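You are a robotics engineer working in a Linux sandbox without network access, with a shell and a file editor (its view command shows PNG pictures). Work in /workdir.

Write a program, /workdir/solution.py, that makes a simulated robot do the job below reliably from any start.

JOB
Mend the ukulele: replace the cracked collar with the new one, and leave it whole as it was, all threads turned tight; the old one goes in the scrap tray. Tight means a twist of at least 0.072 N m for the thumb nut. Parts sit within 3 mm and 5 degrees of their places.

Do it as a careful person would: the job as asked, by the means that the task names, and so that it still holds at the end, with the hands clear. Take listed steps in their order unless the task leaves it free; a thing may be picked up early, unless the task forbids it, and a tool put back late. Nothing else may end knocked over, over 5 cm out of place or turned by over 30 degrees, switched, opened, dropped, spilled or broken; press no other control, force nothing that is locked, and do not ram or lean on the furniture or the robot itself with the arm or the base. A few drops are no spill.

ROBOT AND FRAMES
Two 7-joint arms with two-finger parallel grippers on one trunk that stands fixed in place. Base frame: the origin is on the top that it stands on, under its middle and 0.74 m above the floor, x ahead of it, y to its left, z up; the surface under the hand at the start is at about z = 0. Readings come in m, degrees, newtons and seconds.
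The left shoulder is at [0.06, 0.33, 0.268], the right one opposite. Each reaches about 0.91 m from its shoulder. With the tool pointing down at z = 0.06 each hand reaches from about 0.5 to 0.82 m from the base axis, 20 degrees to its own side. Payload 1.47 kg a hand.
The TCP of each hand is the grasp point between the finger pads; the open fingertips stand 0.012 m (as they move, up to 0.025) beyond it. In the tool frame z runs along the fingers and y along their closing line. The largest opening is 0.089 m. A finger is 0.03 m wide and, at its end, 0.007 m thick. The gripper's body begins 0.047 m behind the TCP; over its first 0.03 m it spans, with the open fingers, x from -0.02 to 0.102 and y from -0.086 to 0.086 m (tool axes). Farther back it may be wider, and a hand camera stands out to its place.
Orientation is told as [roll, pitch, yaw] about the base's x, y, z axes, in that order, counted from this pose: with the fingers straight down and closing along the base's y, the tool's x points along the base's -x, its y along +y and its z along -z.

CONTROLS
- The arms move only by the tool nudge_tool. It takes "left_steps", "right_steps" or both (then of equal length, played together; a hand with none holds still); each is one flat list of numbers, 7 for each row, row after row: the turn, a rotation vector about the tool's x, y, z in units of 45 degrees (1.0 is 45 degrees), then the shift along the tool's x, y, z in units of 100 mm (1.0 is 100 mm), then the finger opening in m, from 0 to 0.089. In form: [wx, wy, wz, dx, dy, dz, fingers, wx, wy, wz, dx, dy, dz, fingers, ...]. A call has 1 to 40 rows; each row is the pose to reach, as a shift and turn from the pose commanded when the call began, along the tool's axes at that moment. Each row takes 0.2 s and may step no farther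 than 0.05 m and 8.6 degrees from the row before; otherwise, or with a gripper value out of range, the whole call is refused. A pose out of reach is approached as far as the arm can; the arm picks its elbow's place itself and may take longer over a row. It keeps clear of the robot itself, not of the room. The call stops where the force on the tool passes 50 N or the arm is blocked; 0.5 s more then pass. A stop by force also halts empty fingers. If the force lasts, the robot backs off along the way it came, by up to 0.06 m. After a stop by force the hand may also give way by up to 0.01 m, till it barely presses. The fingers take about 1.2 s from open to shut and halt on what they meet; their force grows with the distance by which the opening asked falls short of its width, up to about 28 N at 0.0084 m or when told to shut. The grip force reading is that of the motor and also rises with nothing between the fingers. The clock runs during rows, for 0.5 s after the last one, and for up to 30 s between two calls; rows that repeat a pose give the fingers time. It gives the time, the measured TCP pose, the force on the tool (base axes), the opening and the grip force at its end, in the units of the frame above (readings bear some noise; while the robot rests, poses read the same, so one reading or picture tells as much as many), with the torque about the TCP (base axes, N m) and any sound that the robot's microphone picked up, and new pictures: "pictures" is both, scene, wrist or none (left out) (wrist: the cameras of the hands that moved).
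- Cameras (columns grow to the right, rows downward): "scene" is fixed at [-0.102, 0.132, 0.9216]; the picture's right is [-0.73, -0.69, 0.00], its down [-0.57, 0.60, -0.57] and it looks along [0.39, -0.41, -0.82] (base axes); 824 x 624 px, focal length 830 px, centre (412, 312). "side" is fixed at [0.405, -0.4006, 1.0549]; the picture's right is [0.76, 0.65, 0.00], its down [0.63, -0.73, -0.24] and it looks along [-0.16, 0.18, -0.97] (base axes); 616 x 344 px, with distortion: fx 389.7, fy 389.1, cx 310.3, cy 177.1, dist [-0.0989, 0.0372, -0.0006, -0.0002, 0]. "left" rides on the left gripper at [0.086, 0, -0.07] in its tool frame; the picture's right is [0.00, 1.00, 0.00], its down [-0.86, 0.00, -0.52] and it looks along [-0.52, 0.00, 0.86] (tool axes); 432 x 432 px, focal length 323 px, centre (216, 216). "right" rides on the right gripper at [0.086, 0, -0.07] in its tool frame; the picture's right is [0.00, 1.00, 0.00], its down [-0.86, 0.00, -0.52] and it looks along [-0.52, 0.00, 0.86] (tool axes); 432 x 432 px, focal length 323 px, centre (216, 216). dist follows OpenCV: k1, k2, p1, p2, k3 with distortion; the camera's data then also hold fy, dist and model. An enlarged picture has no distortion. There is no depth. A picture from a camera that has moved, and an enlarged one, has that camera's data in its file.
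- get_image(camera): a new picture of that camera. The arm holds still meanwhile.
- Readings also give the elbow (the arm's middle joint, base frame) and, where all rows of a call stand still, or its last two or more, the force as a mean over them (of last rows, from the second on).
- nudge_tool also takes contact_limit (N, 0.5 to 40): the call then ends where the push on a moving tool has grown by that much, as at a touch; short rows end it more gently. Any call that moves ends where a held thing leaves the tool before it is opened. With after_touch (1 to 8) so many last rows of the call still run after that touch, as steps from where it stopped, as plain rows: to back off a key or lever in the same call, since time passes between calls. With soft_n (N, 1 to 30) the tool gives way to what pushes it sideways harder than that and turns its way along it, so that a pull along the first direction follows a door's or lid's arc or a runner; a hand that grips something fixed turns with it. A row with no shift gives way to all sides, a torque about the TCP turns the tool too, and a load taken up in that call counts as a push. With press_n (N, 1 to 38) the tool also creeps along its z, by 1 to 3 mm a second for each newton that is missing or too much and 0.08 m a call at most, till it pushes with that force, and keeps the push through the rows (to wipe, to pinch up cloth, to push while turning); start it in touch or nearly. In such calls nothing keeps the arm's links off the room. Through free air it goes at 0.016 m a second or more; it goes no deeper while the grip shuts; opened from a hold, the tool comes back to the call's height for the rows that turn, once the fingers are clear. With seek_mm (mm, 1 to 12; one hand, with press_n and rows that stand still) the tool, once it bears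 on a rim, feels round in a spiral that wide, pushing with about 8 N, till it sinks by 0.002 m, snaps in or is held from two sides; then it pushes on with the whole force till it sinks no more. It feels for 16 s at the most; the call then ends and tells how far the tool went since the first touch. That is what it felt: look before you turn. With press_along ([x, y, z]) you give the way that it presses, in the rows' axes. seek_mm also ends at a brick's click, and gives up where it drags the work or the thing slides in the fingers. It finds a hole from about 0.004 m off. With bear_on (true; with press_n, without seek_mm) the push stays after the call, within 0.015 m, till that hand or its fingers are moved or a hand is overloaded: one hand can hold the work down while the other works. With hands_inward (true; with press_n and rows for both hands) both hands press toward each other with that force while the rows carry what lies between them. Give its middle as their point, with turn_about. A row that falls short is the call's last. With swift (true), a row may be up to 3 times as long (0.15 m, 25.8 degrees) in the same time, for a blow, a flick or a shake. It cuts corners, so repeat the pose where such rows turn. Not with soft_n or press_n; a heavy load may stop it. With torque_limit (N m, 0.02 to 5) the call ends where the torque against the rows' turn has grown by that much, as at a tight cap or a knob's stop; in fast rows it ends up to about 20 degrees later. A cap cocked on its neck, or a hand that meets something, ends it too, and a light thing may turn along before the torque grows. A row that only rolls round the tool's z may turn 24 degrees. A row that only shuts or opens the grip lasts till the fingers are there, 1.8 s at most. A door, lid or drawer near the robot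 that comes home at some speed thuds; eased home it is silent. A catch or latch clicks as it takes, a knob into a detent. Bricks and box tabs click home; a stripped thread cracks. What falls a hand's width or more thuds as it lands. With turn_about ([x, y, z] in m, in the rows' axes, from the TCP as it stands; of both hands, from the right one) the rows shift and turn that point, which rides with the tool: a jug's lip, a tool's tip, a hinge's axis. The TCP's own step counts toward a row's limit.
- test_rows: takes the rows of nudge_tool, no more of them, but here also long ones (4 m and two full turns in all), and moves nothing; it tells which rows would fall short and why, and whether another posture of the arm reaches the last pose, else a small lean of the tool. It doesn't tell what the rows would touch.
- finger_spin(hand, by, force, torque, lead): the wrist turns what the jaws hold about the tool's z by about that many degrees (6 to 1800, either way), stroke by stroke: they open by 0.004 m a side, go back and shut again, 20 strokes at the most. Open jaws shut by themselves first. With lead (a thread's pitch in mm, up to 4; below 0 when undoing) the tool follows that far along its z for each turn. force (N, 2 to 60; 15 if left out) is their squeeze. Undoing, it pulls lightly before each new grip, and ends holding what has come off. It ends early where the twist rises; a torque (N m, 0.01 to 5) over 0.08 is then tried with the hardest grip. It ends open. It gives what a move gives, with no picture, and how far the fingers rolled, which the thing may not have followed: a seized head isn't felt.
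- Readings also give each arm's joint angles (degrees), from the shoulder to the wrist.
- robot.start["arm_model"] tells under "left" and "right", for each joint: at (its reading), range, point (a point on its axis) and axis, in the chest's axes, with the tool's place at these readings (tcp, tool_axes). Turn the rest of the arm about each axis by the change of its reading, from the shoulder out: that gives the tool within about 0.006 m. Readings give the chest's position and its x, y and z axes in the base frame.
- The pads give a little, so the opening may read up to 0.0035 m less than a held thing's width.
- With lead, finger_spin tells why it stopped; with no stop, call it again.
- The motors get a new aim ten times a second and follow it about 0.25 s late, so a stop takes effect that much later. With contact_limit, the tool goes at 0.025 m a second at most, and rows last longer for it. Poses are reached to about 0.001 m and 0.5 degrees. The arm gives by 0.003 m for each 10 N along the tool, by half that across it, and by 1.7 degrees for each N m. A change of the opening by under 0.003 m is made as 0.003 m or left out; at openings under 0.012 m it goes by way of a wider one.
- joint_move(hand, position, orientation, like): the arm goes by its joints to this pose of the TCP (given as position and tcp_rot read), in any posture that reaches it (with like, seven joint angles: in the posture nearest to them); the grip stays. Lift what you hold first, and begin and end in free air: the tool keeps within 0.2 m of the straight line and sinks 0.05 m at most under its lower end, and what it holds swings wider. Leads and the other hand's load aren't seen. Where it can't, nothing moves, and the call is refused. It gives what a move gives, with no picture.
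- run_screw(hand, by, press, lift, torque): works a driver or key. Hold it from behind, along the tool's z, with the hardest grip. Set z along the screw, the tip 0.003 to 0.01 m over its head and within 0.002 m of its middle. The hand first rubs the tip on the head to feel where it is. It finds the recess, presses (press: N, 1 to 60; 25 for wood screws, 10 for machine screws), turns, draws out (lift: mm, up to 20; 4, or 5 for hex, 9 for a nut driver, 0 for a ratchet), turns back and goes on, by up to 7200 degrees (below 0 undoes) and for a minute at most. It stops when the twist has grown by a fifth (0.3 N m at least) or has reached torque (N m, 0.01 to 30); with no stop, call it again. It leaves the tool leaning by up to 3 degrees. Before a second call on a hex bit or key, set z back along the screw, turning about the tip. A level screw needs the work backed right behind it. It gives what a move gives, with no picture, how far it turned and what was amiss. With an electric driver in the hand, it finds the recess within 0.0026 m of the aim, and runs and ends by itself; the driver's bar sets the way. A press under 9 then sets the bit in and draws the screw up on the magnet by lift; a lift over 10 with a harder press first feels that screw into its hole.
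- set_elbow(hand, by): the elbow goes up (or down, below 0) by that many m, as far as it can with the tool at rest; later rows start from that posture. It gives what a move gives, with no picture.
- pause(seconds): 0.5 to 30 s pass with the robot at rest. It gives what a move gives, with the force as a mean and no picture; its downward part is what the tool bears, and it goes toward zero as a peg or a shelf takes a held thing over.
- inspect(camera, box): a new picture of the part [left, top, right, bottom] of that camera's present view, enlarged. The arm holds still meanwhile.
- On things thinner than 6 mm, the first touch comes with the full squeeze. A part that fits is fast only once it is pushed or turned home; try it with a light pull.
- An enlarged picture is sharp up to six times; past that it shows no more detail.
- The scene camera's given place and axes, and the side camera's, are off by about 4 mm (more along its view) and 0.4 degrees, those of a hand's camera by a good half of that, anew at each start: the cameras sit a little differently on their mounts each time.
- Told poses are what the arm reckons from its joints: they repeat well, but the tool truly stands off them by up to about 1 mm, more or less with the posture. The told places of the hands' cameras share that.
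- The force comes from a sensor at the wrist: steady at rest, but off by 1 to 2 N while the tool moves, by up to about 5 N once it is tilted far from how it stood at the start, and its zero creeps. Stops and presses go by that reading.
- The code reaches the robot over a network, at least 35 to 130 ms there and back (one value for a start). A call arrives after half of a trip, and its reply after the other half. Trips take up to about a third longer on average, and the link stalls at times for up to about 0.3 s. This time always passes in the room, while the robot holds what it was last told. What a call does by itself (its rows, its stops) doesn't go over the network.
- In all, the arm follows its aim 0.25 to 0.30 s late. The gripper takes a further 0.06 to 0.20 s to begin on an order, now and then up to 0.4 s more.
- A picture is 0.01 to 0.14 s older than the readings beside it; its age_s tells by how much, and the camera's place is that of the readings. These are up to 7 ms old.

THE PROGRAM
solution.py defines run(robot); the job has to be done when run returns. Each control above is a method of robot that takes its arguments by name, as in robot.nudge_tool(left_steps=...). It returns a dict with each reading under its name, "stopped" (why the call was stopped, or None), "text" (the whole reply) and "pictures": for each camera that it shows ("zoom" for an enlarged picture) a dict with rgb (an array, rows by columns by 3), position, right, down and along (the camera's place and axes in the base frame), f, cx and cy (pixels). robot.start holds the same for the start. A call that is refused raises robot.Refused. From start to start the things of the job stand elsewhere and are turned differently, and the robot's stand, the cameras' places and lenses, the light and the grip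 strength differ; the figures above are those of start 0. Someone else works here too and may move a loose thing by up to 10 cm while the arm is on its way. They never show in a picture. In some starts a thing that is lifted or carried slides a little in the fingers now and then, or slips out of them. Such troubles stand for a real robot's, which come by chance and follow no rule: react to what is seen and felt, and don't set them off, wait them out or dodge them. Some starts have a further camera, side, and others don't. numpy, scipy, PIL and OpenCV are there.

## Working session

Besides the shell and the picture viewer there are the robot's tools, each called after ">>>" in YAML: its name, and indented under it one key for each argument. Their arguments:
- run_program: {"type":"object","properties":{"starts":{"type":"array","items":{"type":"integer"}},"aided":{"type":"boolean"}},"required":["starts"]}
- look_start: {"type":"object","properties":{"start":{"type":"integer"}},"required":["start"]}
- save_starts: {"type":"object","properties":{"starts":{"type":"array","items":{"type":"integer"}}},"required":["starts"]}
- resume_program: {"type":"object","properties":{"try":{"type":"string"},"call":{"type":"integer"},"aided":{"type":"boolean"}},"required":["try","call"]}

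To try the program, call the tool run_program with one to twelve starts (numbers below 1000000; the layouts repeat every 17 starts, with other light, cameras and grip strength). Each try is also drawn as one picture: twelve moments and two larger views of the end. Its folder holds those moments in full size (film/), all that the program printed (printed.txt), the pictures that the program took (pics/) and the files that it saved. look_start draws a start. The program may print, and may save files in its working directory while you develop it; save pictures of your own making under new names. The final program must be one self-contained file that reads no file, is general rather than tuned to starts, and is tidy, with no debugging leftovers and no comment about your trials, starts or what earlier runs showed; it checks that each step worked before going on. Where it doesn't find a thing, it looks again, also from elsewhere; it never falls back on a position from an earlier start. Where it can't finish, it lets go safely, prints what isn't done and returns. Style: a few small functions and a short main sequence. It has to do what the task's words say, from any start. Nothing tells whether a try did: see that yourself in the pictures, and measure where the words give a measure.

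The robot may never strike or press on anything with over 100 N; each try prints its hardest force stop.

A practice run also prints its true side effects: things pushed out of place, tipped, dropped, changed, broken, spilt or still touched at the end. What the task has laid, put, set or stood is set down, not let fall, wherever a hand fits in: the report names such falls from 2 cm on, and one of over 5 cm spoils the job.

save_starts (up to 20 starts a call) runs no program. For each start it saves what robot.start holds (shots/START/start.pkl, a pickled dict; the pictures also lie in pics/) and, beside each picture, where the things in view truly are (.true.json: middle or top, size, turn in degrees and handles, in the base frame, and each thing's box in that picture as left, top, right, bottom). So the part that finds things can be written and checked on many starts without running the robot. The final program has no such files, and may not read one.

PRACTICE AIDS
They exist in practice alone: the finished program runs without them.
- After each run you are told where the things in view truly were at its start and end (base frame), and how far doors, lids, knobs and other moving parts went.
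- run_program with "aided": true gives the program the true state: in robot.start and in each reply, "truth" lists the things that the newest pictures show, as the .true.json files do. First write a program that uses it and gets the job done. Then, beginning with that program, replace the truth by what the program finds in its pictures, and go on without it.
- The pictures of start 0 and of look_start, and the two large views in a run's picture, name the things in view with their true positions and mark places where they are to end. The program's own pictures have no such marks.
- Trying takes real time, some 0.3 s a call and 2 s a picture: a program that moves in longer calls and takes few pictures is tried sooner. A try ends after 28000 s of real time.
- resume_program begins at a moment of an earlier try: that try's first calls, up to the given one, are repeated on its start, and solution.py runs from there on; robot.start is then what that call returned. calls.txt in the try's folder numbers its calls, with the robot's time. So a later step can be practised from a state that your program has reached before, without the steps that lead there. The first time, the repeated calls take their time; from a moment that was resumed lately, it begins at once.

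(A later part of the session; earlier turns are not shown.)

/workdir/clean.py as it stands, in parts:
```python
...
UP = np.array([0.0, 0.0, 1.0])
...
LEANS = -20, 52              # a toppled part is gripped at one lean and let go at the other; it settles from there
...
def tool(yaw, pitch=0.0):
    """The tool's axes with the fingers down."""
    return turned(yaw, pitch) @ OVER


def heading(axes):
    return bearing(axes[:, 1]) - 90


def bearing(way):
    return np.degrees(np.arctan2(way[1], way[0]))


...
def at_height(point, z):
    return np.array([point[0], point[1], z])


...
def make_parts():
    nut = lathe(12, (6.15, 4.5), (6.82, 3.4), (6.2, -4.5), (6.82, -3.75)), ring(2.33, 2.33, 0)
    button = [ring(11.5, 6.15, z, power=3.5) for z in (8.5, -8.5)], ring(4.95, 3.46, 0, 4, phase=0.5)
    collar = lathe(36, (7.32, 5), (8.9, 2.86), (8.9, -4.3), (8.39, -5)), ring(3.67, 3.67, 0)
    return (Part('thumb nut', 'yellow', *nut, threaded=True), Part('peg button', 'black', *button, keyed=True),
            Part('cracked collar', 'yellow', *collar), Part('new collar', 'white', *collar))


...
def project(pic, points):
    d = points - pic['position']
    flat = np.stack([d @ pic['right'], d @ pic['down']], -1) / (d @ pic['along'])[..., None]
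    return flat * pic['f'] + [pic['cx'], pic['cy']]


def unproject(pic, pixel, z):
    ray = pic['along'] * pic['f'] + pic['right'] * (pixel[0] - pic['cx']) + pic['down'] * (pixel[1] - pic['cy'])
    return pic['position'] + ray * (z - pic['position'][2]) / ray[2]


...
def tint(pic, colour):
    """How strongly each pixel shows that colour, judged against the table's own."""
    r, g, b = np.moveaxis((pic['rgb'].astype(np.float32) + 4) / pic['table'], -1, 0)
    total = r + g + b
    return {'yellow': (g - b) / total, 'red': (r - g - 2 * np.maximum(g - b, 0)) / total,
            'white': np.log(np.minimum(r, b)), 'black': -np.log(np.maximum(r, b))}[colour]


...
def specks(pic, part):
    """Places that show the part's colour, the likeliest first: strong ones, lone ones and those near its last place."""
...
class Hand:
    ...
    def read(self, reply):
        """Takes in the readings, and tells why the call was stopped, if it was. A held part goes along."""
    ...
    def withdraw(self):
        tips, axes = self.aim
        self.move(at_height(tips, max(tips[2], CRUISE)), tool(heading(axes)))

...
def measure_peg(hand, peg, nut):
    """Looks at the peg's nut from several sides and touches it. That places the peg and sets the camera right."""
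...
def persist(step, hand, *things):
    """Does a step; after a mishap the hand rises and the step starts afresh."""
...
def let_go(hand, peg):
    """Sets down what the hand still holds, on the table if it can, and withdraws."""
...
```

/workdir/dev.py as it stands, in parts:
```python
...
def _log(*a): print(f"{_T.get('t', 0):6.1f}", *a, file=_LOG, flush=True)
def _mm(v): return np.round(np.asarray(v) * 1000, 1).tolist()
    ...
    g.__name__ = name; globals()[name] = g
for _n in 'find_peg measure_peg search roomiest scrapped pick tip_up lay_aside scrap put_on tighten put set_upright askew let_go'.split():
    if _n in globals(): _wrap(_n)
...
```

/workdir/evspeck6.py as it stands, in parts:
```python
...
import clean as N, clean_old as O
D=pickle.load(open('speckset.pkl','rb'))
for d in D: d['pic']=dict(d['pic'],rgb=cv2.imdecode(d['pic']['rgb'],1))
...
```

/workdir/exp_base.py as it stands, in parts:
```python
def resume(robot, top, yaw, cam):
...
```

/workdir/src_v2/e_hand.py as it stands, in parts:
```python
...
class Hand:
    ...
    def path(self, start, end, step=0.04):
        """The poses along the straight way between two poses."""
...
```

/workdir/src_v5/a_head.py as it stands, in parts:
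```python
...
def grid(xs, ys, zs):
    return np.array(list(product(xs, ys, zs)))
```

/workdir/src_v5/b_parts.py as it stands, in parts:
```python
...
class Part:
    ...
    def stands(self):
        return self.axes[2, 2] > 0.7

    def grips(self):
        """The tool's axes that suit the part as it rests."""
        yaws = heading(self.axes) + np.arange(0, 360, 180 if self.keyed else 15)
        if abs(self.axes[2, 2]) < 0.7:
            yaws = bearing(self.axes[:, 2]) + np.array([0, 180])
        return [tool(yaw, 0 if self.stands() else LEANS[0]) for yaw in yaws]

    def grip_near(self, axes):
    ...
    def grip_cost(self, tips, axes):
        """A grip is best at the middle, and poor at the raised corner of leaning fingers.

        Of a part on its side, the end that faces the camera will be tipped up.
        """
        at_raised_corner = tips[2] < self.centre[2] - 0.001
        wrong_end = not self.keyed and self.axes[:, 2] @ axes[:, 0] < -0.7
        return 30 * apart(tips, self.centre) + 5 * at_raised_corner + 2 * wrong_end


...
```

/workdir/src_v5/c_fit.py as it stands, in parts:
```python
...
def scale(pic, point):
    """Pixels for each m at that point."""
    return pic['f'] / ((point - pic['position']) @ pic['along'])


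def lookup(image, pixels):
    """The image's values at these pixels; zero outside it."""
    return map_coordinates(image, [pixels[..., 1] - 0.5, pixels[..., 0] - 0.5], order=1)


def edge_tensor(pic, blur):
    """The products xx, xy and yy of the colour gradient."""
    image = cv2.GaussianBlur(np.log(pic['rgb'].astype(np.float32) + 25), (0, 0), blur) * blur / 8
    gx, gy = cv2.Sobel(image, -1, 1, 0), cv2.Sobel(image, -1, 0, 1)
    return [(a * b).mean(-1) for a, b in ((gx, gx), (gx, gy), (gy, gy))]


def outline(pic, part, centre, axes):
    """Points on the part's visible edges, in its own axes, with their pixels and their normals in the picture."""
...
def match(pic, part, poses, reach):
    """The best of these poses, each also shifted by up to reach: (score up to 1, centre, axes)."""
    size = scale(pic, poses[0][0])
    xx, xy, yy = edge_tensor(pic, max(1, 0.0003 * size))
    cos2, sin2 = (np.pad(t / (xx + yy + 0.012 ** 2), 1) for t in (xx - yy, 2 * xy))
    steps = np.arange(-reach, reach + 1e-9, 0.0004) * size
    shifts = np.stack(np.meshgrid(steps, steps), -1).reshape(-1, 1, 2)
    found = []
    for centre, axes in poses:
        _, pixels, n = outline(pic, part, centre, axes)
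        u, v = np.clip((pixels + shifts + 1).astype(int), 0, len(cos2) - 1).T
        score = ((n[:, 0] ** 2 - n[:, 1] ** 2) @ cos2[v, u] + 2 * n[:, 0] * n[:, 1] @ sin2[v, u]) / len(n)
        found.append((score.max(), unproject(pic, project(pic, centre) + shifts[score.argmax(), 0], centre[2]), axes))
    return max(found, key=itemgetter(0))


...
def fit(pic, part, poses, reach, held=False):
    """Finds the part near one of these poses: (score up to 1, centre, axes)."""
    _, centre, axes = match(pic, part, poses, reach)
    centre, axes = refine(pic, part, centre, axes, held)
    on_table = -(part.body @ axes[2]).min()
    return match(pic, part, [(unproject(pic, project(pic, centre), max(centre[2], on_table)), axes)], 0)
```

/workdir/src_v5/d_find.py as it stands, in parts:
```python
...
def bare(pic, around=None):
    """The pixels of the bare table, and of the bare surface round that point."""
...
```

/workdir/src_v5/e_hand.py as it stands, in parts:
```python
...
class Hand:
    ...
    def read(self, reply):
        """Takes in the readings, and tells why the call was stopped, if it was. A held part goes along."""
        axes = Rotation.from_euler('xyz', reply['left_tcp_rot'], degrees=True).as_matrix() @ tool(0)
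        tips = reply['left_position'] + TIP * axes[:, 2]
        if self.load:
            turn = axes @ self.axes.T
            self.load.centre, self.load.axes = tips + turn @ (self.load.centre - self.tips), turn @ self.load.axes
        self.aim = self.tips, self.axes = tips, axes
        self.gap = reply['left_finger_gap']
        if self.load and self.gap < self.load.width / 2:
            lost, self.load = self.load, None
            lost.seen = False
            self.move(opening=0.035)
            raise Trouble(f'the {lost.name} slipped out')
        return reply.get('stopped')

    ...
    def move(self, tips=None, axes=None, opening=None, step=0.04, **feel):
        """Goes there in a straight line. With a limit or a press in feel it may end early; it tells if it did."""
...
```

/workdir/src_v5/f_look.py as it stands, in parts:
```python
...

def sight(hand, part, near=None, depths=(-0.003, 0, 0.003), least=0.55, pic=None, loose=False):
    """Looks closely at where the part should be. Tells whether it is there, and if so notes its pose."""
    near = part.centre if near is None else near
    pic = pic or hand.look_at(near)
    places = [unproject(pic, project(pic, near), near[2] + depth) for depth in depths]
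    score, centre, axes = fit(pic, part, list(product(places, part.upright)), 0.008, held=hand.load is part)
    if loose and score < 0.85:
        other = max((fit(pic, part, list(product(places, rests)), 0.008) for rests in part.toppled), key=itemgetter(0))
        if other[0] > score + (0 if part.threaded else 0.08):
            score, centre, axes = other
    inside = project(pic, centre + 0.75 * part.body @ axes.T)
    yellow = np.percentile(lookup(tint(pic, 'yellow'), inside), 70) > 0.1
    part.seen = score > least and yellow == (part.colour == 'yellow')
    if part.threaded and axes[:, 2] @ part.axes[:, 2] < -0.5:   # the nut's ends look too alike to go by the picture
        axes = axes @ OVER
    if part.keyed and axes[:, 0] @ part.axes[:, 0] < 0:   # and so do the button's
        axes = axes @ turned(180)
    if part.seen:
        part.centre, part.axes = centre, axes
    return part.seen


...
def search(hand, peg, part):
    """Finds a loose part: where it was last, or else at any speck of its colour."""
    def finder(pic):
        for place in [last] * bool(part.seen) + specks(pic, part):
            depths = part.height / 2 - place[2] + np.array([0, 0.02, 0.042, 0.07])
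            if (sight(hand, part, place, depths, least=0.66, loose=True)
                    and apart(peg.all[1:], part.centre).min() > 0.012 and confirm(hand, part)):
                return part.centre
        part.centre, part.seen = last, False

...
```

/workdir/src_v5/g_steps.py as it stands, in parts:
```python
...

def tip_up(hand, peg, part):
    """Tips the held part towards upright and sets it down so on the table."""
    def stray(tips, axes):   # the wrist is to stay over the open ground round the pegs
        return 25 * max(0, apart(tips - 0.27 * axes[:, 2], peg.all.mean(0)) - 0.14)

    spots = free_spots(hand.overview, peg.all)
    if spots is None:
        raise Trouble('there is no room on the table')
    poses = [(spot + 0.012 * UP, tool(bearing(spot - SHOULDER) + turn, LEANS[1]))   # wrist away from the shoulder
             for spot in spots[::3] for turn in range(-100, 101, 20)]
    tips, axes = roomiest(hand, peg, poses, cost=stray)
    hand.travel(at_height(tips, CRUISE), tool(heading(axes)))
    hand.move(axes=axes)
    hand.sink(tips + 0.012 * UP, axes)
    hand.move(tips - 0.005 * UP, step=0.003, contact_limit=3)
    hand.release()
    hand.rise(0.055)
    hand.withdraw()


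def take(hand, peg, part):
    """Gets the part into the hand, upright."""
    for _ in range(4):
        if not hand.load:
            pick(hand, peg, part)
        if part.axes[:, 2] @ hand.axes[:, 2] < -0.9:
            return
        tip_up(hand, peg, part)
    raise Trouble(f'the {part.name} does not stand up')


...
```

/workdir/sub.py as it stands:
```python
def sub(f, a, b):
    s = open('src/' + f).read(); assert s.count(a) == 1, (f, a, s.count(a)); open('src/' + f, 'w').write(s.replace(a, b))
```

View /workdir/m_fail.png

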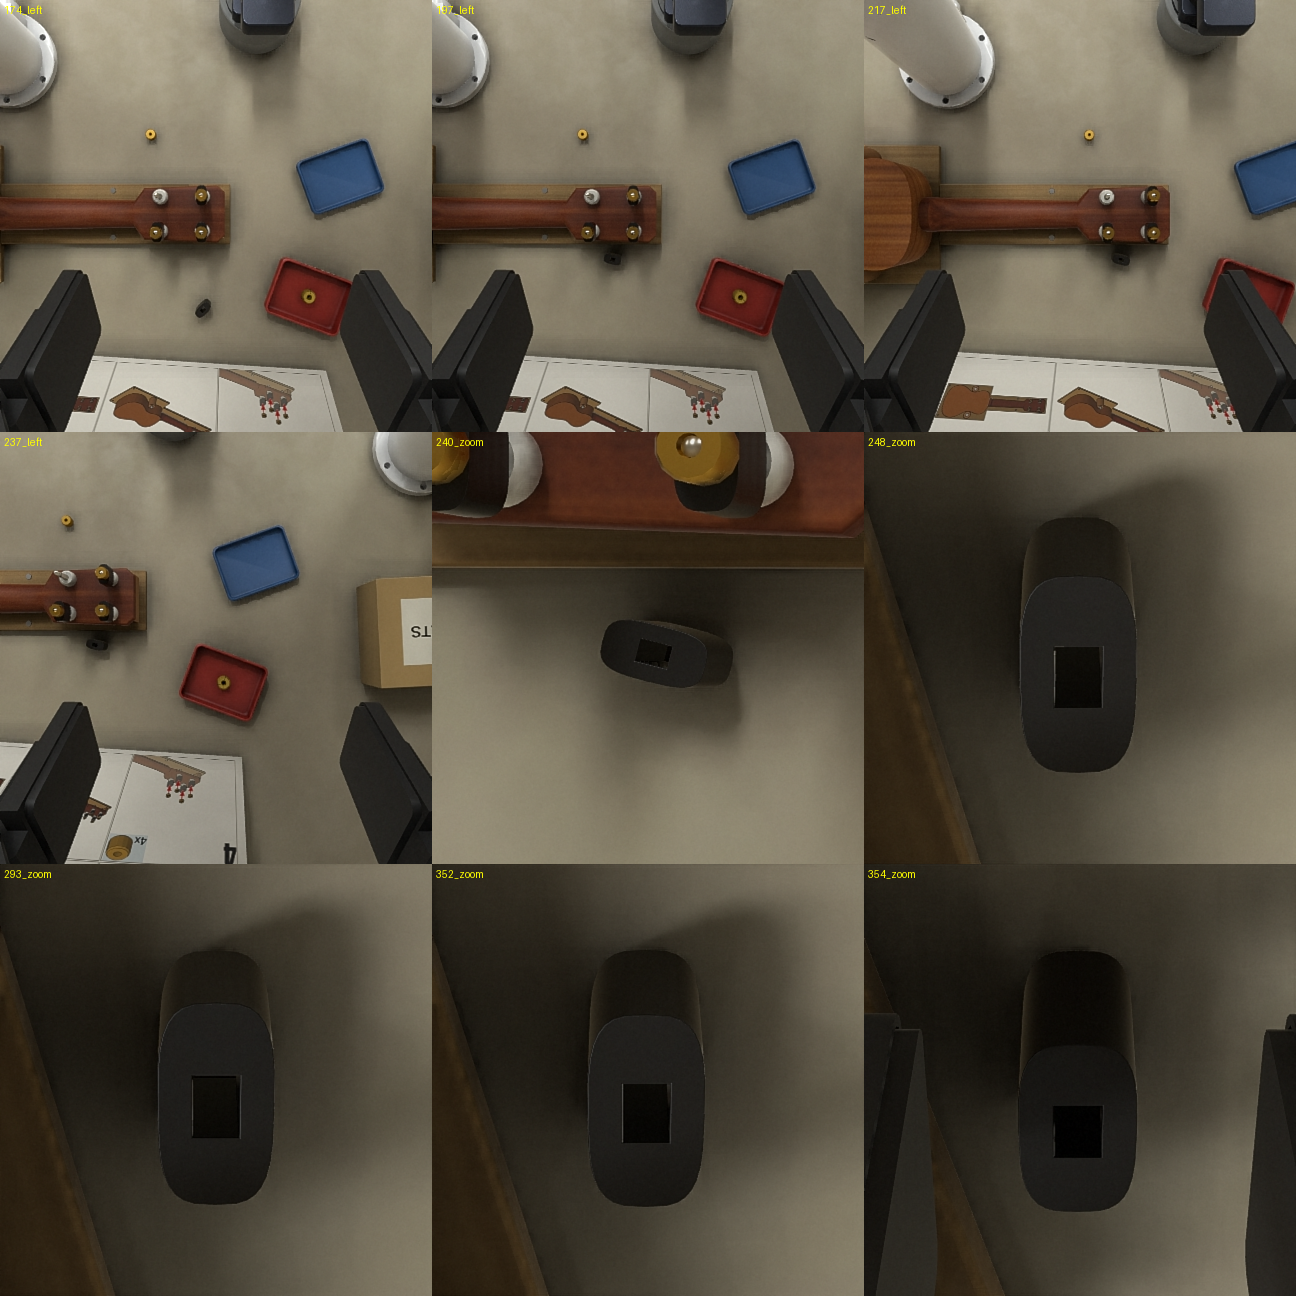

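```bash
cd /workdir && cat > ev7.py <<'E'
import cv2, numpy as np, json, pickle
import clean as N, clean_old as O
r='runs/055_start238298/pics/'
def load(n):
    j=json.load(open(r+n+'.json')); pic={k:(np.array(v) if isinstance(v,list) else v) for k,v in j.items()}
    pic['rgb']=cv2.imread(r+n+'.png')[...,::-1].copy(); pic['table']=np.median(pic['rgb'],axis=(0,1)).astype(np.float32)+4; return pic
true=np.array([0.324,-0.099,0.009]); tiles=[]
if __name__=='__main__':
  for n in '197_left','217_left','237_left':
    pic=load(n); t=N.project(pic,true)
    for C in O,N:
        b=C.make_parts()[1]; b.centre=np.array([0.32,-0.1,0.14])
        px=C.project(pic,np.array(C.specks(pic,b))); d=np.linalg.norm(px-t,axis=1); print(n,C.__name__,d.argmin(),d.min().round(1))
    v=cv2.resize(np.ascontiguousarray(pic['rgb'][...,::-1]),None,fx=2,fy=2); 
    for i,p in enumerate(px): cv2.circle(v,tuple((p*2).astype(int).tolist()),2,(0,255,255),-1); cv2.putText(v,str(i),tuple((p*2+4).astype(int).tolist()),0,0.45,(0,255,255),1)
    u0,v0=int(max(t[0]*2-200,0)),int(t[1]*2-230); 
    ti=cv2.resize((N.tint(pic,'black').clip(-0.2,1.3)*170+34).astype(np.uint8),None,fx=2,fy=2)
    tiles.append(np.vstack([v[v0:v0+330,u0:u0+400],cv2.cvtColor(ti,cv2.COLOR_GRAY2BGR)[v0:v0+330,u0:u0+400]]))
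  cv2.imwrite('m_f2.png',np.hstack(tiles))
E
python3 ev7.py
```

```text
197_left clean_old 0 9.8
197_left clean 0 8.5
217_left clean_old 0 10.3
217_left clean 1 9.6
237_left clean_old 5 1.3
237_left clean 2 1.3
```

View /workdir/m_f2.png

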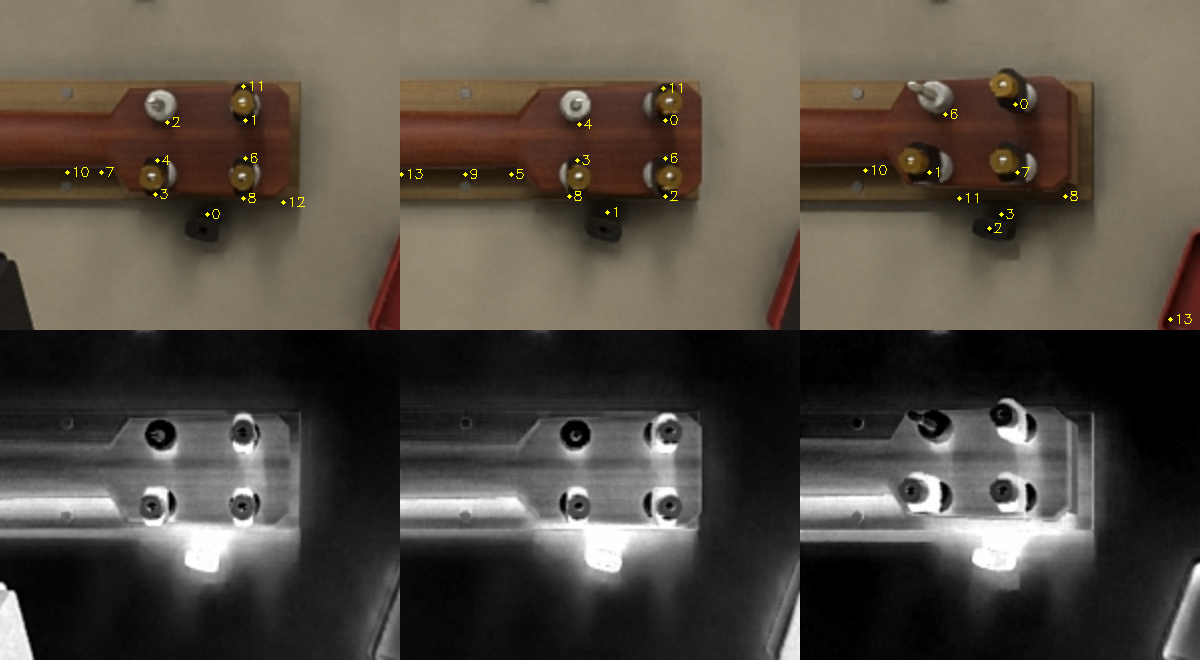

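```bash
cd /workdir && python3 - <<'E'
from sub import sub
sub('b_parts.py', '''    def grips(self):
        """The tool's axes that suit the part as it rests."""
        yaws = heading(self.axes) + np.arange(0, 360, 180 if self.keyed else 15)
        if abs(self.axes[2, 2]) < 0.7:
            yaws = bearing(self.axes[:, 2]) + np.array([0, 180])
        return [tool(yaw, 0 if self.stands() else LEANS[0]) for yaw in yaws]
''', '''    def endwise(self, axes):
        """Whether these fingers close on the part's ends, which only serves to get it out of a tight place."""
        return abs(self.axes[:, 0 if self.keyed and self.stands() else 2] @ axes[:, 1]) > 0.7

    def grips(self):
        """The tool's axes that suit the part as it rests."""
        yaws = heading(self.axes) + np.arange(0, 360, 90 if self.keyed else 15)
        if abs(self.axes[2, 2]) < 0.7:
            yaws = bearing(self.axes[:, 2]) + np.arange(0, 360, 90)
        return [tool(yaw, 0 if self.stands() or self.endwise(tool(yaw)) else LEANS[0]) for yaw in yaws]
''')
sub('b_parts.py', "5 * at_raised_corner + 2 * wrong_end", "5 * at_raised_corner + 2 * wrong_end + 1.2 * self.endwise(axes)")
sub('e_hand.py', "self.gap < self.load.width / 2", "self.gap < 0.006")
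sub('f_look.py', "least=0.55, pic=None, loose=False):", "reach=0.008, least=0.55, pic=None, loose=False):")
sub('f_look.py', "part.upright)), 0.008, held", "part.upright)), reach, held")
sub('f_look.py', "rests)), 0.008) for", "rests)), reach) for")
sub('f_look.py', "depths, least=0.66,", "depths, reach=0.013, least=0.66,")
sub('g_steps.py', '''def tip_up(hand, peg, part):
    """Tips the held part towards upright and sets it down so on the table."""''', '''def rearrange(hand, peg, lean):
    """Sets the held part down in a roomy place with the fingers at that lean, which tips it by as much."""''')
sub('g_steps.py', "turn, LEANS[1]))", "turn, lean))")
sub('g_steps.py', "hand.move(tips - 0.005 * UP, step=0.003, contact_limit=3)", "hand.move(at_height(tips, 0), step=0.003, contact_limit=3)")
sub('g_steps.py', '''        if part.axes[:, 2] @ hand.axes[:, 2] < -0.9:
            return
        tip_up(hand, peg, part)
''', '''        endwise = part.endwise(hand.axes)
        if part.axes[:, 2] @ hand.axes[:, 2] < -0.9 and not endwise:
            return
        rearrange(hand, peg, 0 if endwise else LEANS[1])
''')
E
sed -i 's/ pick tip_up / pick rearrange /' dev.py; ./build.sh; awk 'length>120' clean.py; ls *.py | tr '\n' ' '; cat > ev8.py <<'E'
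from ev7 import *; import time
from types import SimpleNamespace
for n in '198_zoom','219_zoom':
  for reach in 0.008,0.013:
    pic=load(n); pic['table']=load('197_left')['table']; b=N.make_parts()[1]
    place=N.unproject(pic,np.array([216,216]),b.height/2); t0=time.process_time()
    ok=N.sight(SimpleNamespace(load=None),b,place,np.array([0,0.02,0.042,0.07]),reach=reach,least=0.66,pic=pic,loose=True)
    print(n,reach,ok,b.centre,round(time.process_time()-t0,1))
E
python3 ev8.py
```

```text
804 clean.py
clean.py clean_old.py dev.py dims.py dims2.py ev7.py evspeck.py evspeck2.py evspeck3.py evspeck4.py evspeck5.py evspeck6.py ex1.py ex10.py ex11.py ex12.py ex2.py ex20.py ex21.py ex22.py ex23.py ex24.py ex25.py ex26.py ex27.py ex3.py ex4.py ex5.py ex6.py ex7.py ex8.py ex9.py exp_base.py fit0.py lib0.py margins.py mkset.py mont.py rank206.py sheet.py show.py sol_dev_keep.py solution.py solution_v4.py solution_v5.py sub.py summ.py t_arm.py t_askew.py t_col.py t_find.py t_fit.py t_fit2.py t_flip.py t_lean.py t_rank.py t_spot.py t_spot2.py t_top.py t_yaw.py 198_zoom 0.008 False None 8.8
198_zoom 0.013 False None 23.6
219_zoom 0.008 False None 5.9
219_zoom 0.013 True [ 0.3236906  -0.09744061  0.00850321] 23.1
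```

```bash
cd /workdir && cat > ev9.py <<'E'
from ev7 import *; import time
from itertools import product
tiles=[]
for n in '198_zoom','219_zoom','240_zoom':
    pic=load(n); pic['table']=load('197_left')['table']; b=N.make_parts()[1]
    t=N.project(pic,true); near=N.unproject(pic,t,0.0085)
    s,c,a=N.fit(pic,b,list(product([near],b.upright)),0.004)
    print(n,'offset mm',((N.project(pic,c)-216)/N.scale(pic,c)*1000).round(1),'score',round(s,2),c.round(4),round(N.heading(a),1))
    v=(255*(pic['rgb'][...,::-1]/255.)**0.6).astype(np.uint8).copy()
    for p in N.outline(pic,b,c,a)[1][::3]: cv2.circle(v,tuple(p.astype(int).tolist()),1,(0,255,255),-1)
    tiles.append(v)
cv2.imwrite('m_f3.png',np.hstack(tiles))
E
python3 ev9.py; nproc; cat ex27.py | head -40
```

```text
198_zoom offset mm [-33.4  68.9] score 0.0 [ 0.3201 -0.1031  0.0085] 0.0
219_zoom offset mm [-2.  12.2] score 0.84 [ 0.3237 -0.0974  0.0085] 75.6
240_zoom offset mm [4.4 1.3] score 0.9 [ 0.3236 -0.0969  0.0085] 76.0
2
def _run0(robot):
    import re
    hand, peg, (nut, button, old, new) = resume(robot, TOP, 0, CAM)
    hand.travel(peg.top + 0.012 * UP, tool(0), 0.03)
    tips = at_height(peg.top, nut.home[2] - 0.001)
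    hand.move(tips, step=0.005); hand.move(opening=0)
    def nutyaw():
        d = robot.get_image(camera='left')
        return [t['yaw'] for t in d['truth'] if t['name'] == 'thumb nut' and apart(t['centre'], peg.top) < 0.005]
    for lim in 0.05, 0.072, 0.08, 0.09, 0.1, 0.11, 0.12, 0.14:
        y = heading(hand.axes)
        d = robot.nudge_tool(left_steps=[v for k in range(1, 21) for v in (0, 0, k * 0.5 / 45, 0, 0, 0, 0)], torque_limit=lim); hand.read(d)
        _log('TW', lim, 'hand turned', round(heading(hand.axes) - y, 1), 'nut', nutyaw(), (d['stopped'] or '')[:110])
    hand.move(opening=0.03); hand.rise(0.2)
```

View /workdir/m_f3.png

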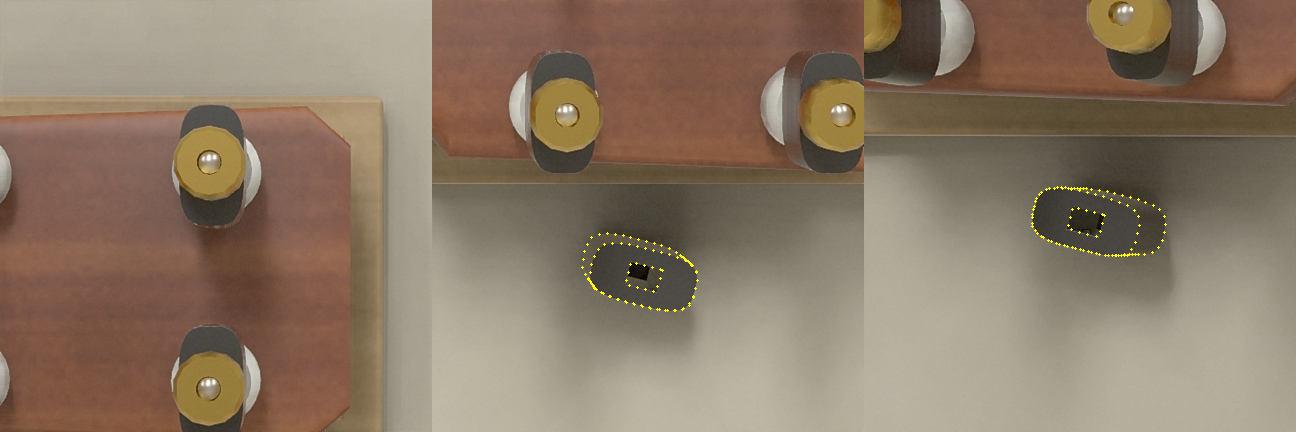

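```bash
cd /workdir && python3 - <<'E'
from sub import sub
sub('c_fit.py', '''    size = scale(pic, poses[0][0])
    xx, xy, yy = edge_tensor(pic, max(1, 0.0003 * size))
''', '''    size, step = scale(pic, poses[0][0]), max(0.0004, reach / 22)
    xx, xy, yy = edge_tensor(pic, max(1, 0.75 * step * size))
''')
sub('c_fit.py', "reach + 1e-9, 0.0004)", "reach + 1e-9, step)")
sub('f_look.py', "reach=0.013", "reach=0.014")
E
./build.sh; cat > ev10.py <<'E'
import os; os.environ['OMP_NUM_THREADS']=os.environ['OPENBLAS_NUM_THREADS']='1'
import pickle, cv2, numpy as np, glob, re, random
from types import SimpleNamespace
from multiprocessing import Pool
import clean as N
cases=[]
for r in sorted(glob.glob('runs/04[3-9]*/')+glob.glob('runs/05*/')+glob.glob('runs/03[5-9]*/')+glob.glob('runs/04[0-2]*/')):
    if not os.path.exists(r+'shots.pkl'): continue
    S=pickle.load(open(r+'shots.pkl','rb')); L=open(r+'log.txt').read().split('\n')
    for l in L:
        m=re.search(r'\[(\d+)\] sight (thumb nut|peg button|cracked collar|new collar) +(True|False) (\[[^\]]*\]) (\[[^\]]*\]) yaw \S+ tilt (\S+)',l)
        if m:
            s=S[int(m.group(1))]
            if s['pic']['position'][2]>0.4 and s['point'] is not None and 'table' in s['pic'] and s['pic']['f']>1900:
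                cases.append((r[5:-1],int(m.group(1)),m.group(2),m.group(3)=='True',max(eval(m.group(4))),np.array(eval(m.group(5)))/1000,float(m.group(6)),s['pic'],s['point']))
random.seed(1); random.shuffle(cases)
sel=[c for c in cases if c[3] and c[6]>5][:36]+[c for c in cases if c[3] and c[6]<=5][:40]+[c for c in cases if not c[3]][:34]
def work(c):
    cv2.setNumThreads(1)
    run,k,name,ok,score,centre,tilt,pic,point=c; pic=dict(pic,rgb=cv2.imdecode(pic['rgb'],1)); p={p.name:p for p in N.make_parts()}[name]
    sc=[]; f0=N.fit
    def f(*a,**k): o=f0(*a,**k); sc.append(o[0]); return o
    N.fit=f
    got=N.sight(SimpleNamespace(load=None),p,point,p.height/2-point[2]+np.array([0,0.02,0.042,0.07]),reach=0.014,least=0.66,pic=pic,loose=True); N.fit=f0
    d=np.linalg.norm(N.project(pic,p.centre)-N.project(pic,centre))/N.scale(pic,centre)*1000 if got else -1
    t=round(np.degrees(np.arccos(np.clip(p.axes[2,2],-1,1)))) if got else -1
    return run,k,name,ok,score,round(tilt),bool(got),round(float(max(sc)),2),t,round(float(d),1)
with Pool(2) as P: R=P.map(work,sel,1)
print(len(R),'true kept',sum(r[3] and r[6] for r in R),'of',sum(r[3] for r in R),'false passed',sum(r[6] and not r[3] for r in R))
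for r in R:
    if r[3]!=r[6] or (r[3] and (r[9]>1.5 or r[7]<r[4]-0.05 or (r[5]==90)!=(r[8]==90))): print(r)
E
time python3 ev10.py; cat exp_base.py | head -30
```

```text
804 clean.py
110 true kept 74 of 76 false passed 0
('051_start2008', 28, 'new collar', True, 0.6, 90, False, 0.61, -1, -1.0)
('046_start104', 27, 'new collar', True, 0.66, 90, False, 0.63, -1, -1.0)
('043_start9', 57, 'thumb nut', True, 0.88, 180, True, 0.8, 0, 0.4)

def resume(robot, top, yaw, cam):
    st = dict(robot.pause(seconds=0.5), pictures=robot.get_image(camera='left')['pictures']); robot.start = st
    hand = Hand(robot); hand.camera_error = np.array(cam) / 1000; hand.opening = round(hand.gap, 3); hand.look_down()
    parts = make_parts(); top = np.array(top) / 1000
    others = top + (PEG_GRID[1:] - PEG_GRID[0]) @ turned(yaw).T
    peg = SimpleNamespace(top=top, yaw=yaw, all=np.vstack([top, others]), clear=top[2] + 0.022)
    level = top
    for part in parts[:3]:
        part.home = level - UP * part.height / 2; level = level - UP * part.height
    parts[3].home = parts[2].home
    return hand, peg, parts

def topple(hand, peg, part, turn=0, lean=(-25, 60)):
    """dev: grips the standing part at a lean and lets it go at another"""
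    global LEANS
    keep = LEANS; LEANS = lean
    st, gr = part.stands, part.grips
    part.stands = lambda: False
    part.grips = lambda: [tool(heading(part.axes) + turn + y, lean[0]) for y in (0, 180)]
    hand.rise(0.1)
    try: hand.load or pick(hand, peg, part)
    finally: part.stands, part.grips = st, gr
    tip_up(hand, peg, part)
    LEANS = keep
    _log('TOPPLED', part.name)

real	2m20.067s
user	4m25.416s
sys	0m6.488s
```

```bash
cd /workdir && sed -i 's/tip_up(hand, peg, part)/rearrange(hand, peg, lean[1])/' exp_base.py && cat > ex30.py <<'E'

def _run0(robot):
    hand, peg, (nut, button, old, new) = resume(robot, [244, -121, 77.5], 0, [0, 0, 0])
    hand.opening = 0.035; hand.withdraw()
    other = SimpleNamespace(top=peg.all[1].copy(), yaw=0)
    measure_peg(hand, other, make_parts()[0])
    _log('cam', _mm(hand.camera_error))
    button.centre = np.array([0.32, -0.1, 0.14]); nut.centre, nut.seen = np.array([0.159, -0.141, 0.0045]), True
    for step, part in (put_on, button), (put_on, nut), (tighten, nut): persist(step, hand, peg, part)
    persist(askew, hand, peg, button); let_go(hand, peg)
E
cat clean.py dev.py exp_base.py ex30.py > solution.py; python3 -m py_compile solution.py && echo ok
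```

```text
ok
```

>>> resume_program:
  try: "055_start238298"
  call: 171
  aided: true

```text
start 238298: the program ran to its end; ended at 1164 s after 315 calls; force stops 0; side effects: none; picture: runs/056_start238298/film.png
truly, at the start (base frame, m): collar middle [0.215, 0.111, 0.009], turned -70.0 degrees; peg button middle [0.244, -0.121, 0.06], turned -90.0 degrees; collar middle [0.286, -0.121, 0.047], turned -90.0 degrees; peg button middle [0.286, -0.121, 0.06], turned -90.0 degrees; collar middle [0.244, -0.07, 0.047], turned -90.0 degrees; peg button middle [0.244, -0.07, 0.06], turned -90.0 degrees; collar middle [0.286, -0.07, 0.047], turned -90.0 degrees; peg button middle [0.286, -0.07, 0.06], turned -90.0 degrees; thumb nut middle [0.244, -0.121, 0.073], turned -90.0 degrees; thumb nut middle [0.286, -0.121, 0.073], turned -90.0 degrees; thumb nut middle [0.244, -0.07, 0.073], turned -90.0 degrees; thumb nut middle [0.286, -0.07, 0.073], turned -90.0 degrees; cracked collar middle [0.244, -0.121, 0.047], turned -90.0 degrees; koa scrap top [0.372, 0.068, 0.004], turned -110.0 degrees; leaflet middle [0.557, -0.123, 0.133], turned -93.0 degrees; scrap tray middle [0.372, 0.068, 0.01], turned -110.0 degrees
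truly, at the end (base frame, m): collar middle [0.245, -0.121, 0.047], turned -84.0 degrees; peg button middle [0.244, -0.121, 0.06], turned -90.0 degrees; collar middle [0.286, -0.121, 0.047], turned -90.0 degrees; peg button middle [0.286, -0.121, 0.06], turned -90.0 degrees; collar middle [0.244, -0.07, 0.047], turned -90.0 degrees; peg button middle [0.244, -0.07, 0.06], turned -90.0 degrees; collar middle [0.286, -0.07, 0.047], turned -90.0 degrees; peg button middle [0.286, -0.07, 0.06], turned -90.0 degrees; thumb nut middle [0.244, -0.121, 0.073], turned 64.0 degrees; thumb nut middle [0.286, -0.121, 0.073], turned -90.0 degrees; thumb nut middle [0.244, -0.07, 0.073], turned -90.0 degrees; thumb nut middle [0.286, -0.07, 0.073], turned -90.0 degrees; cracked collar middle [0.374, 0.068, 0.009], turned -93.0 degrees; koa scrap top [0.372, 0.068, 0.004], turned -110.0 degrees; scrap tray middle [0.372, 0.068, 0.01], turned -110.0 degrees; blue tray middle [0.215, 0.111, 0.005], turned -70.0 degrees
put_on: something is in the way of the fingers
put_on: something is in the way of the fingers
put_on: something is in the way of the fingers
put_on: something is in the way of the fingers
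put_on: something is in the way of the fingers
put_on: something is in the way of the fingers
put_on: the peg button does not stand up
```

```bash
cd /workdir && awk '/put_on peg button/{p=1} p' runs/056_start238298/log.txt | grep "pose\|rearrange\|TROUBLE in pick\|TROUBLE in put_on\|contact_limit\| put " | sed 's/nudge_tool//; s/stopped in row.*/STOP/; s/ F \[.*\]//' | cut -c1-125 | head -60
```

```text
 476.0    pose [324.6, -99.0, 8.5] [0.0, 0.0, 0.0] -104
 490.1 #41  {'contact_limit': 5}  [324.4, -99.1, 59.0] [-0.1, 0.0, -104.3] gap 0.03 STOP
 490.1 TROUBLE in pick something is in the way of the fingers
 490.1 TROUBLE in put_on something is in the way of the fingers
 514.4    pose [327.1, -89.2, 8.5] [2.5, 9.7, 0.0] -104
 527.5 #55  {'contact_limit': 5}  [328.1, -88.4, 52.8] [0.1, 0.0, -104.3] gap 0.0296 
 531.2 #57  {'contact_limit': 5}  [328.2, -88.8, 52.6] [0.1, 0.0, -104.3] gap 0.0296 STOP
 531.2 TROUBLE in pick something is in the way of the fingers
 531.2 TROUBLE in put_on something is in the way of the fingers
 553.3    pose [326.7, -89.2, 8.5] [2.4, 9.7, 0.0] 76
 564.4 #71  {'contact_limit': 5}  [328.4, -88.6, 52.6] [0.0, -0.1, 75.9] gap 0.0304 STOP
 567.5 #73  {'contact_limit': 5}  [328.5, -89.4, 51.7] [0.1, -0.1, 75.8] gap 0.0304 STOP
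 567.5 TROUBLE in pick something is in the way of the fingers
 567.5 TROUBLE in put_on something is in the way of the fingers
 584.2    pose [324.5, -99.1, 8.5] [0.0, 0.0, 0.0] 76
 593.8 #87  {'contact_limit': 5}  [324.8, -100.4, 58.8] [0.3, -0.2, 76.0] gap 0.0304 STOP
 593.8 TROUBLE in pick something is in the way of the fingers
 593.8 TROUBLE in put_on something is in the way of the fingers
 612.0    pose [322.2, -108.6, 8.5] [-2.4, -9.7, 0.0] -104
 624.4 #101  {'contact_limit': 5}  [322.5, -108.7, 66.7] [-0.3, 0.1, -104.0] gap 0.0304 STOP
 624.4 TROUBLE in pick something is in the way of the fingers
 624.4 TROUBLE in put_on something is in the way of the fingers
 645.9    pose [322.0, -108.9, 8.5] [-2.4, -9.7, 0.0] 76
 654.9 #115  {'contact_limit': 5}  [322.8, -109.5, 92.6] [0.1, 0.0, 76.2] gap 0.03 STOP
 654.9 TROUBLE in pick something is in the way of the fingers
 654.9 TROUBLE in put_on something is in the way of the fingers
 673.9    pose [333.9, -101.2, 8.5] [9.7, -2.4, 0.0] -194
 686.7 #129  {'contact_limit': 5}  [335.0, -102.5, 52.1] [0.1, -0.2, 166.0] gap 0.0413 
 691.6 #131  {'contact_limit': 5}  [334.4, -102.2, 27.9] [0.1, -0.2, 166.0] gap 0.0413 
 696.0 #133 rearrange
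 696.0    pose [170.0, -90.0, 12.0] [-230.0, -10.0, 0.0] -15
 709.2 #139  {'contact_limit': 5}  [169.9, -90.0, 49.7] [-0.1, 0.0, -15.4] gap 0.0228 
 711.8 #140  {'contact_limit': 3}  [169.8, -90.0, 28.2] [-0.1, 0.0, -15.4] gap 0.0228 STOP
 728.3    pose [169.7, -90.2, 8.5] [-9.6, 2.7, 0.0] -15
 739.5 #156  {'contact_limit': 5}  [170.3, -90.9, 52.2] [0.0, 0.2, -15.3] gap 0.0408 
 745.1 #158  {'contact_limit': 5}  [170.1, -91.2, 28.0] [-0.1, 0.2, -15.3] gap 0.0408 
 749.4 #160 rearrange
 749.4    pose [180.0, -30.0, 12.0] [-210.0, 40.0, 0.0] -12
 759.6 #166  {'contact_limit': 5}  [180.6, -30.1, 49.8] [0.1, -0.1, -11.4] gap 0.0228 
 762.1 #167  {'contact_limit': 3}  [180.6, -31.0, 28.2] [0.1, -0.1, -11.4] gap 0.0228 STOP
 784.4    pose [180.5, -30.5, 8.5] [-9.8, 1.9, 0.0] -11
 795.3 #183  {'contact_limit': 5}  [180.5, -31.5, 52.4] [0.0, -0.2, -11.1] gap 0.0408 
 798.9 #185  {'contact_limit': 5}  [180.6, -31.8, 28.3] [0.0, -0.2, -11.1] gap 0.0408 
 803.2 #187 rearrange
 803.2    pose [170.0, -80.0, 12.0] [-220.0, -10.0, 0.0] -15
 813.9 #193  {'contact_limit': 5}  [170.3, -79.1, 50.0] [0.0, -0.2, -15.0] gap 0.0228 
 816.5 #194  {'contact_limit': 3}  [170.5, -79.9, 28.3] [0.0, -0.2, -15.0] gap 0.0228 STOP
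 836.5    pose [179.5, -82.4, 8.5] [0.0, 0.0, 0.0] -15
 846.7 #210  {'contact_limit': 5}  [180.2, -82.5, 51.9] [0.0, 0.0, -15.4] gap 0.0408 
 851.9 #212  {'contact_limit': 5}  [179.9, -82.7, 28.0] [0.0, 0.0, -15.4] gap 0.0408 
 856.2 #214 rearrange
 856.2    pose [170.0, -200.0, 12.0] [-220.0, -130.0, 0.0] -38
 866.5 #220  {'contact_limit': 5}  [170.4, -199.3, 49.5] [0.2, -0.1, -38.2] gap 0.0228 
 869.2 #221  {'contact_limit': 3}  [170.6, -199.8, 26.8] [0.2, -0.1, -38.2] gap 0.0228 STOP
 873.1 TROUBLE in put_on the peg button does not stand up
 887.5    pose [176.2, -191.9, 8.5] [6.2, 7.9, 0.0] 52
 898.7 #238  {'contact_limit': 5}  [176.7, -191.9, 52.1] [0.0, -0.1, 51.9] gap 0.03 
 902.1 #240  {'contact_limit': 5}  [176.8, -192.3, 27.9] [0.0, -0.1, 51.9] gap 0.03 
 906.5 #243 put peg button [244.0, -121.0, 60.0]
 920.1 #249  {'contact_limit': 3}  [234.8, -120.2, 80.1] [0.0, 0.0, 179.9] gap 0.0124 STOP
```

```bash
cd /workdir && cat > ev11.py <<'E'
from ev7 import *
pic=load('197_left'); c=np.array([0.3237,-0.0974,0.0085]); free=N.bare(pic,c)
v=np.ascontiguousarray(pic['rgb'][...,::-1]); v[free==0]=v[free==0]*0.6+np.array([0,0,100]); t=N.project(pic,c).astype(int)
K=6; v=cv2.resize(v[t[1]-40:t[1]+40,t[0]-50:t[0]+50],None,fx=K,fy=K,interpolation=0)
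fingers = N.grid(np.linspace(-0.017, 0.017, 7), (-0.027, -0.02, 0.02, 0.027), [0])
for yaw,shift,col in (76,0,(0,255,255)),(76,-0.01,None),(76,0.01,None),(166,0,None),(166,0.01,(0,255,0)):
    ax=N.tool(yaw); px=N.project(pic,c+shift*ax[:,0]+fingers@ax.T*[1,1,0]); print(yaw,shift,N.lookup(free,px).mean().round(2))
    if col:
        for p in px: cv2.circle(v,tuple(((p-t+[50,40])*K).astype(int).tolist()),3,col,-1)
cv2.imwrite('m_f4.png',v)
E
python3 ev11.py
```

```text
76 0 0.21
76 -0.01 0.32
76 0.01 0.25
166 0 0.11
166 0.01 0.39
```

View /workdir/m_f4.png

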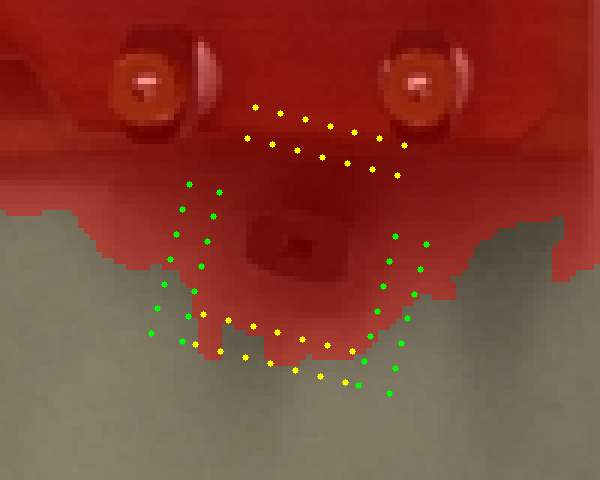

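```bash
cd /workdir && cat > ev12.py <<'E'
from ev7 import *
D=pickle.load(open('speckset.pkl','rb'))
pics=[load('197_left')]+[dict(D[k]['pic'],rgb=cv2.imdecode(D[k]['pic']['rgb'],1)) for k in (215,160,100)]
def bare(pic,thr,hue):
    xx,_,yy=N.edge_tensor(pic,1.0)
    ok=(xx+yy<thr**2)
    if hue:
        l=cv2.GaussianBlur(np.log((pic['rgb'].astype(np.float32)+4)/pic['table']),(0,0),1); ok&=np.ptp(l,axis=2)<hue; ok|=(xx+yy<0.028**2)
    s=cv2.erode(ok.astype(np.uint8),np.ones((3,3))); a=cv2.connectedComponents(s,connectivity=4)[1]
    return a==np.bincount(a[a>0]).argmax()
rows=[]
for thr,hue in (0.045,0),(0.07,0.2):
    row=[]
    for pic in pics:
        v=np.ascontiguousarray(pic['rgb'][...,::-1]).copy(); a=bare(pic,0.028,0); b=bare(pic,thr,hue)
        v[~b]=v[~b]*0.6+np.array([0,0,100]); v[b&~a]=v[b&~a]*0.6+np.array([0,90,0]); row.append(v[40:360,40:360])
    rows.append(np.hstack(row))
cv2.imwrite('m_f5.png',np.vstack(rows))
E
python3 ev12.py
```

```text
(no output)
```

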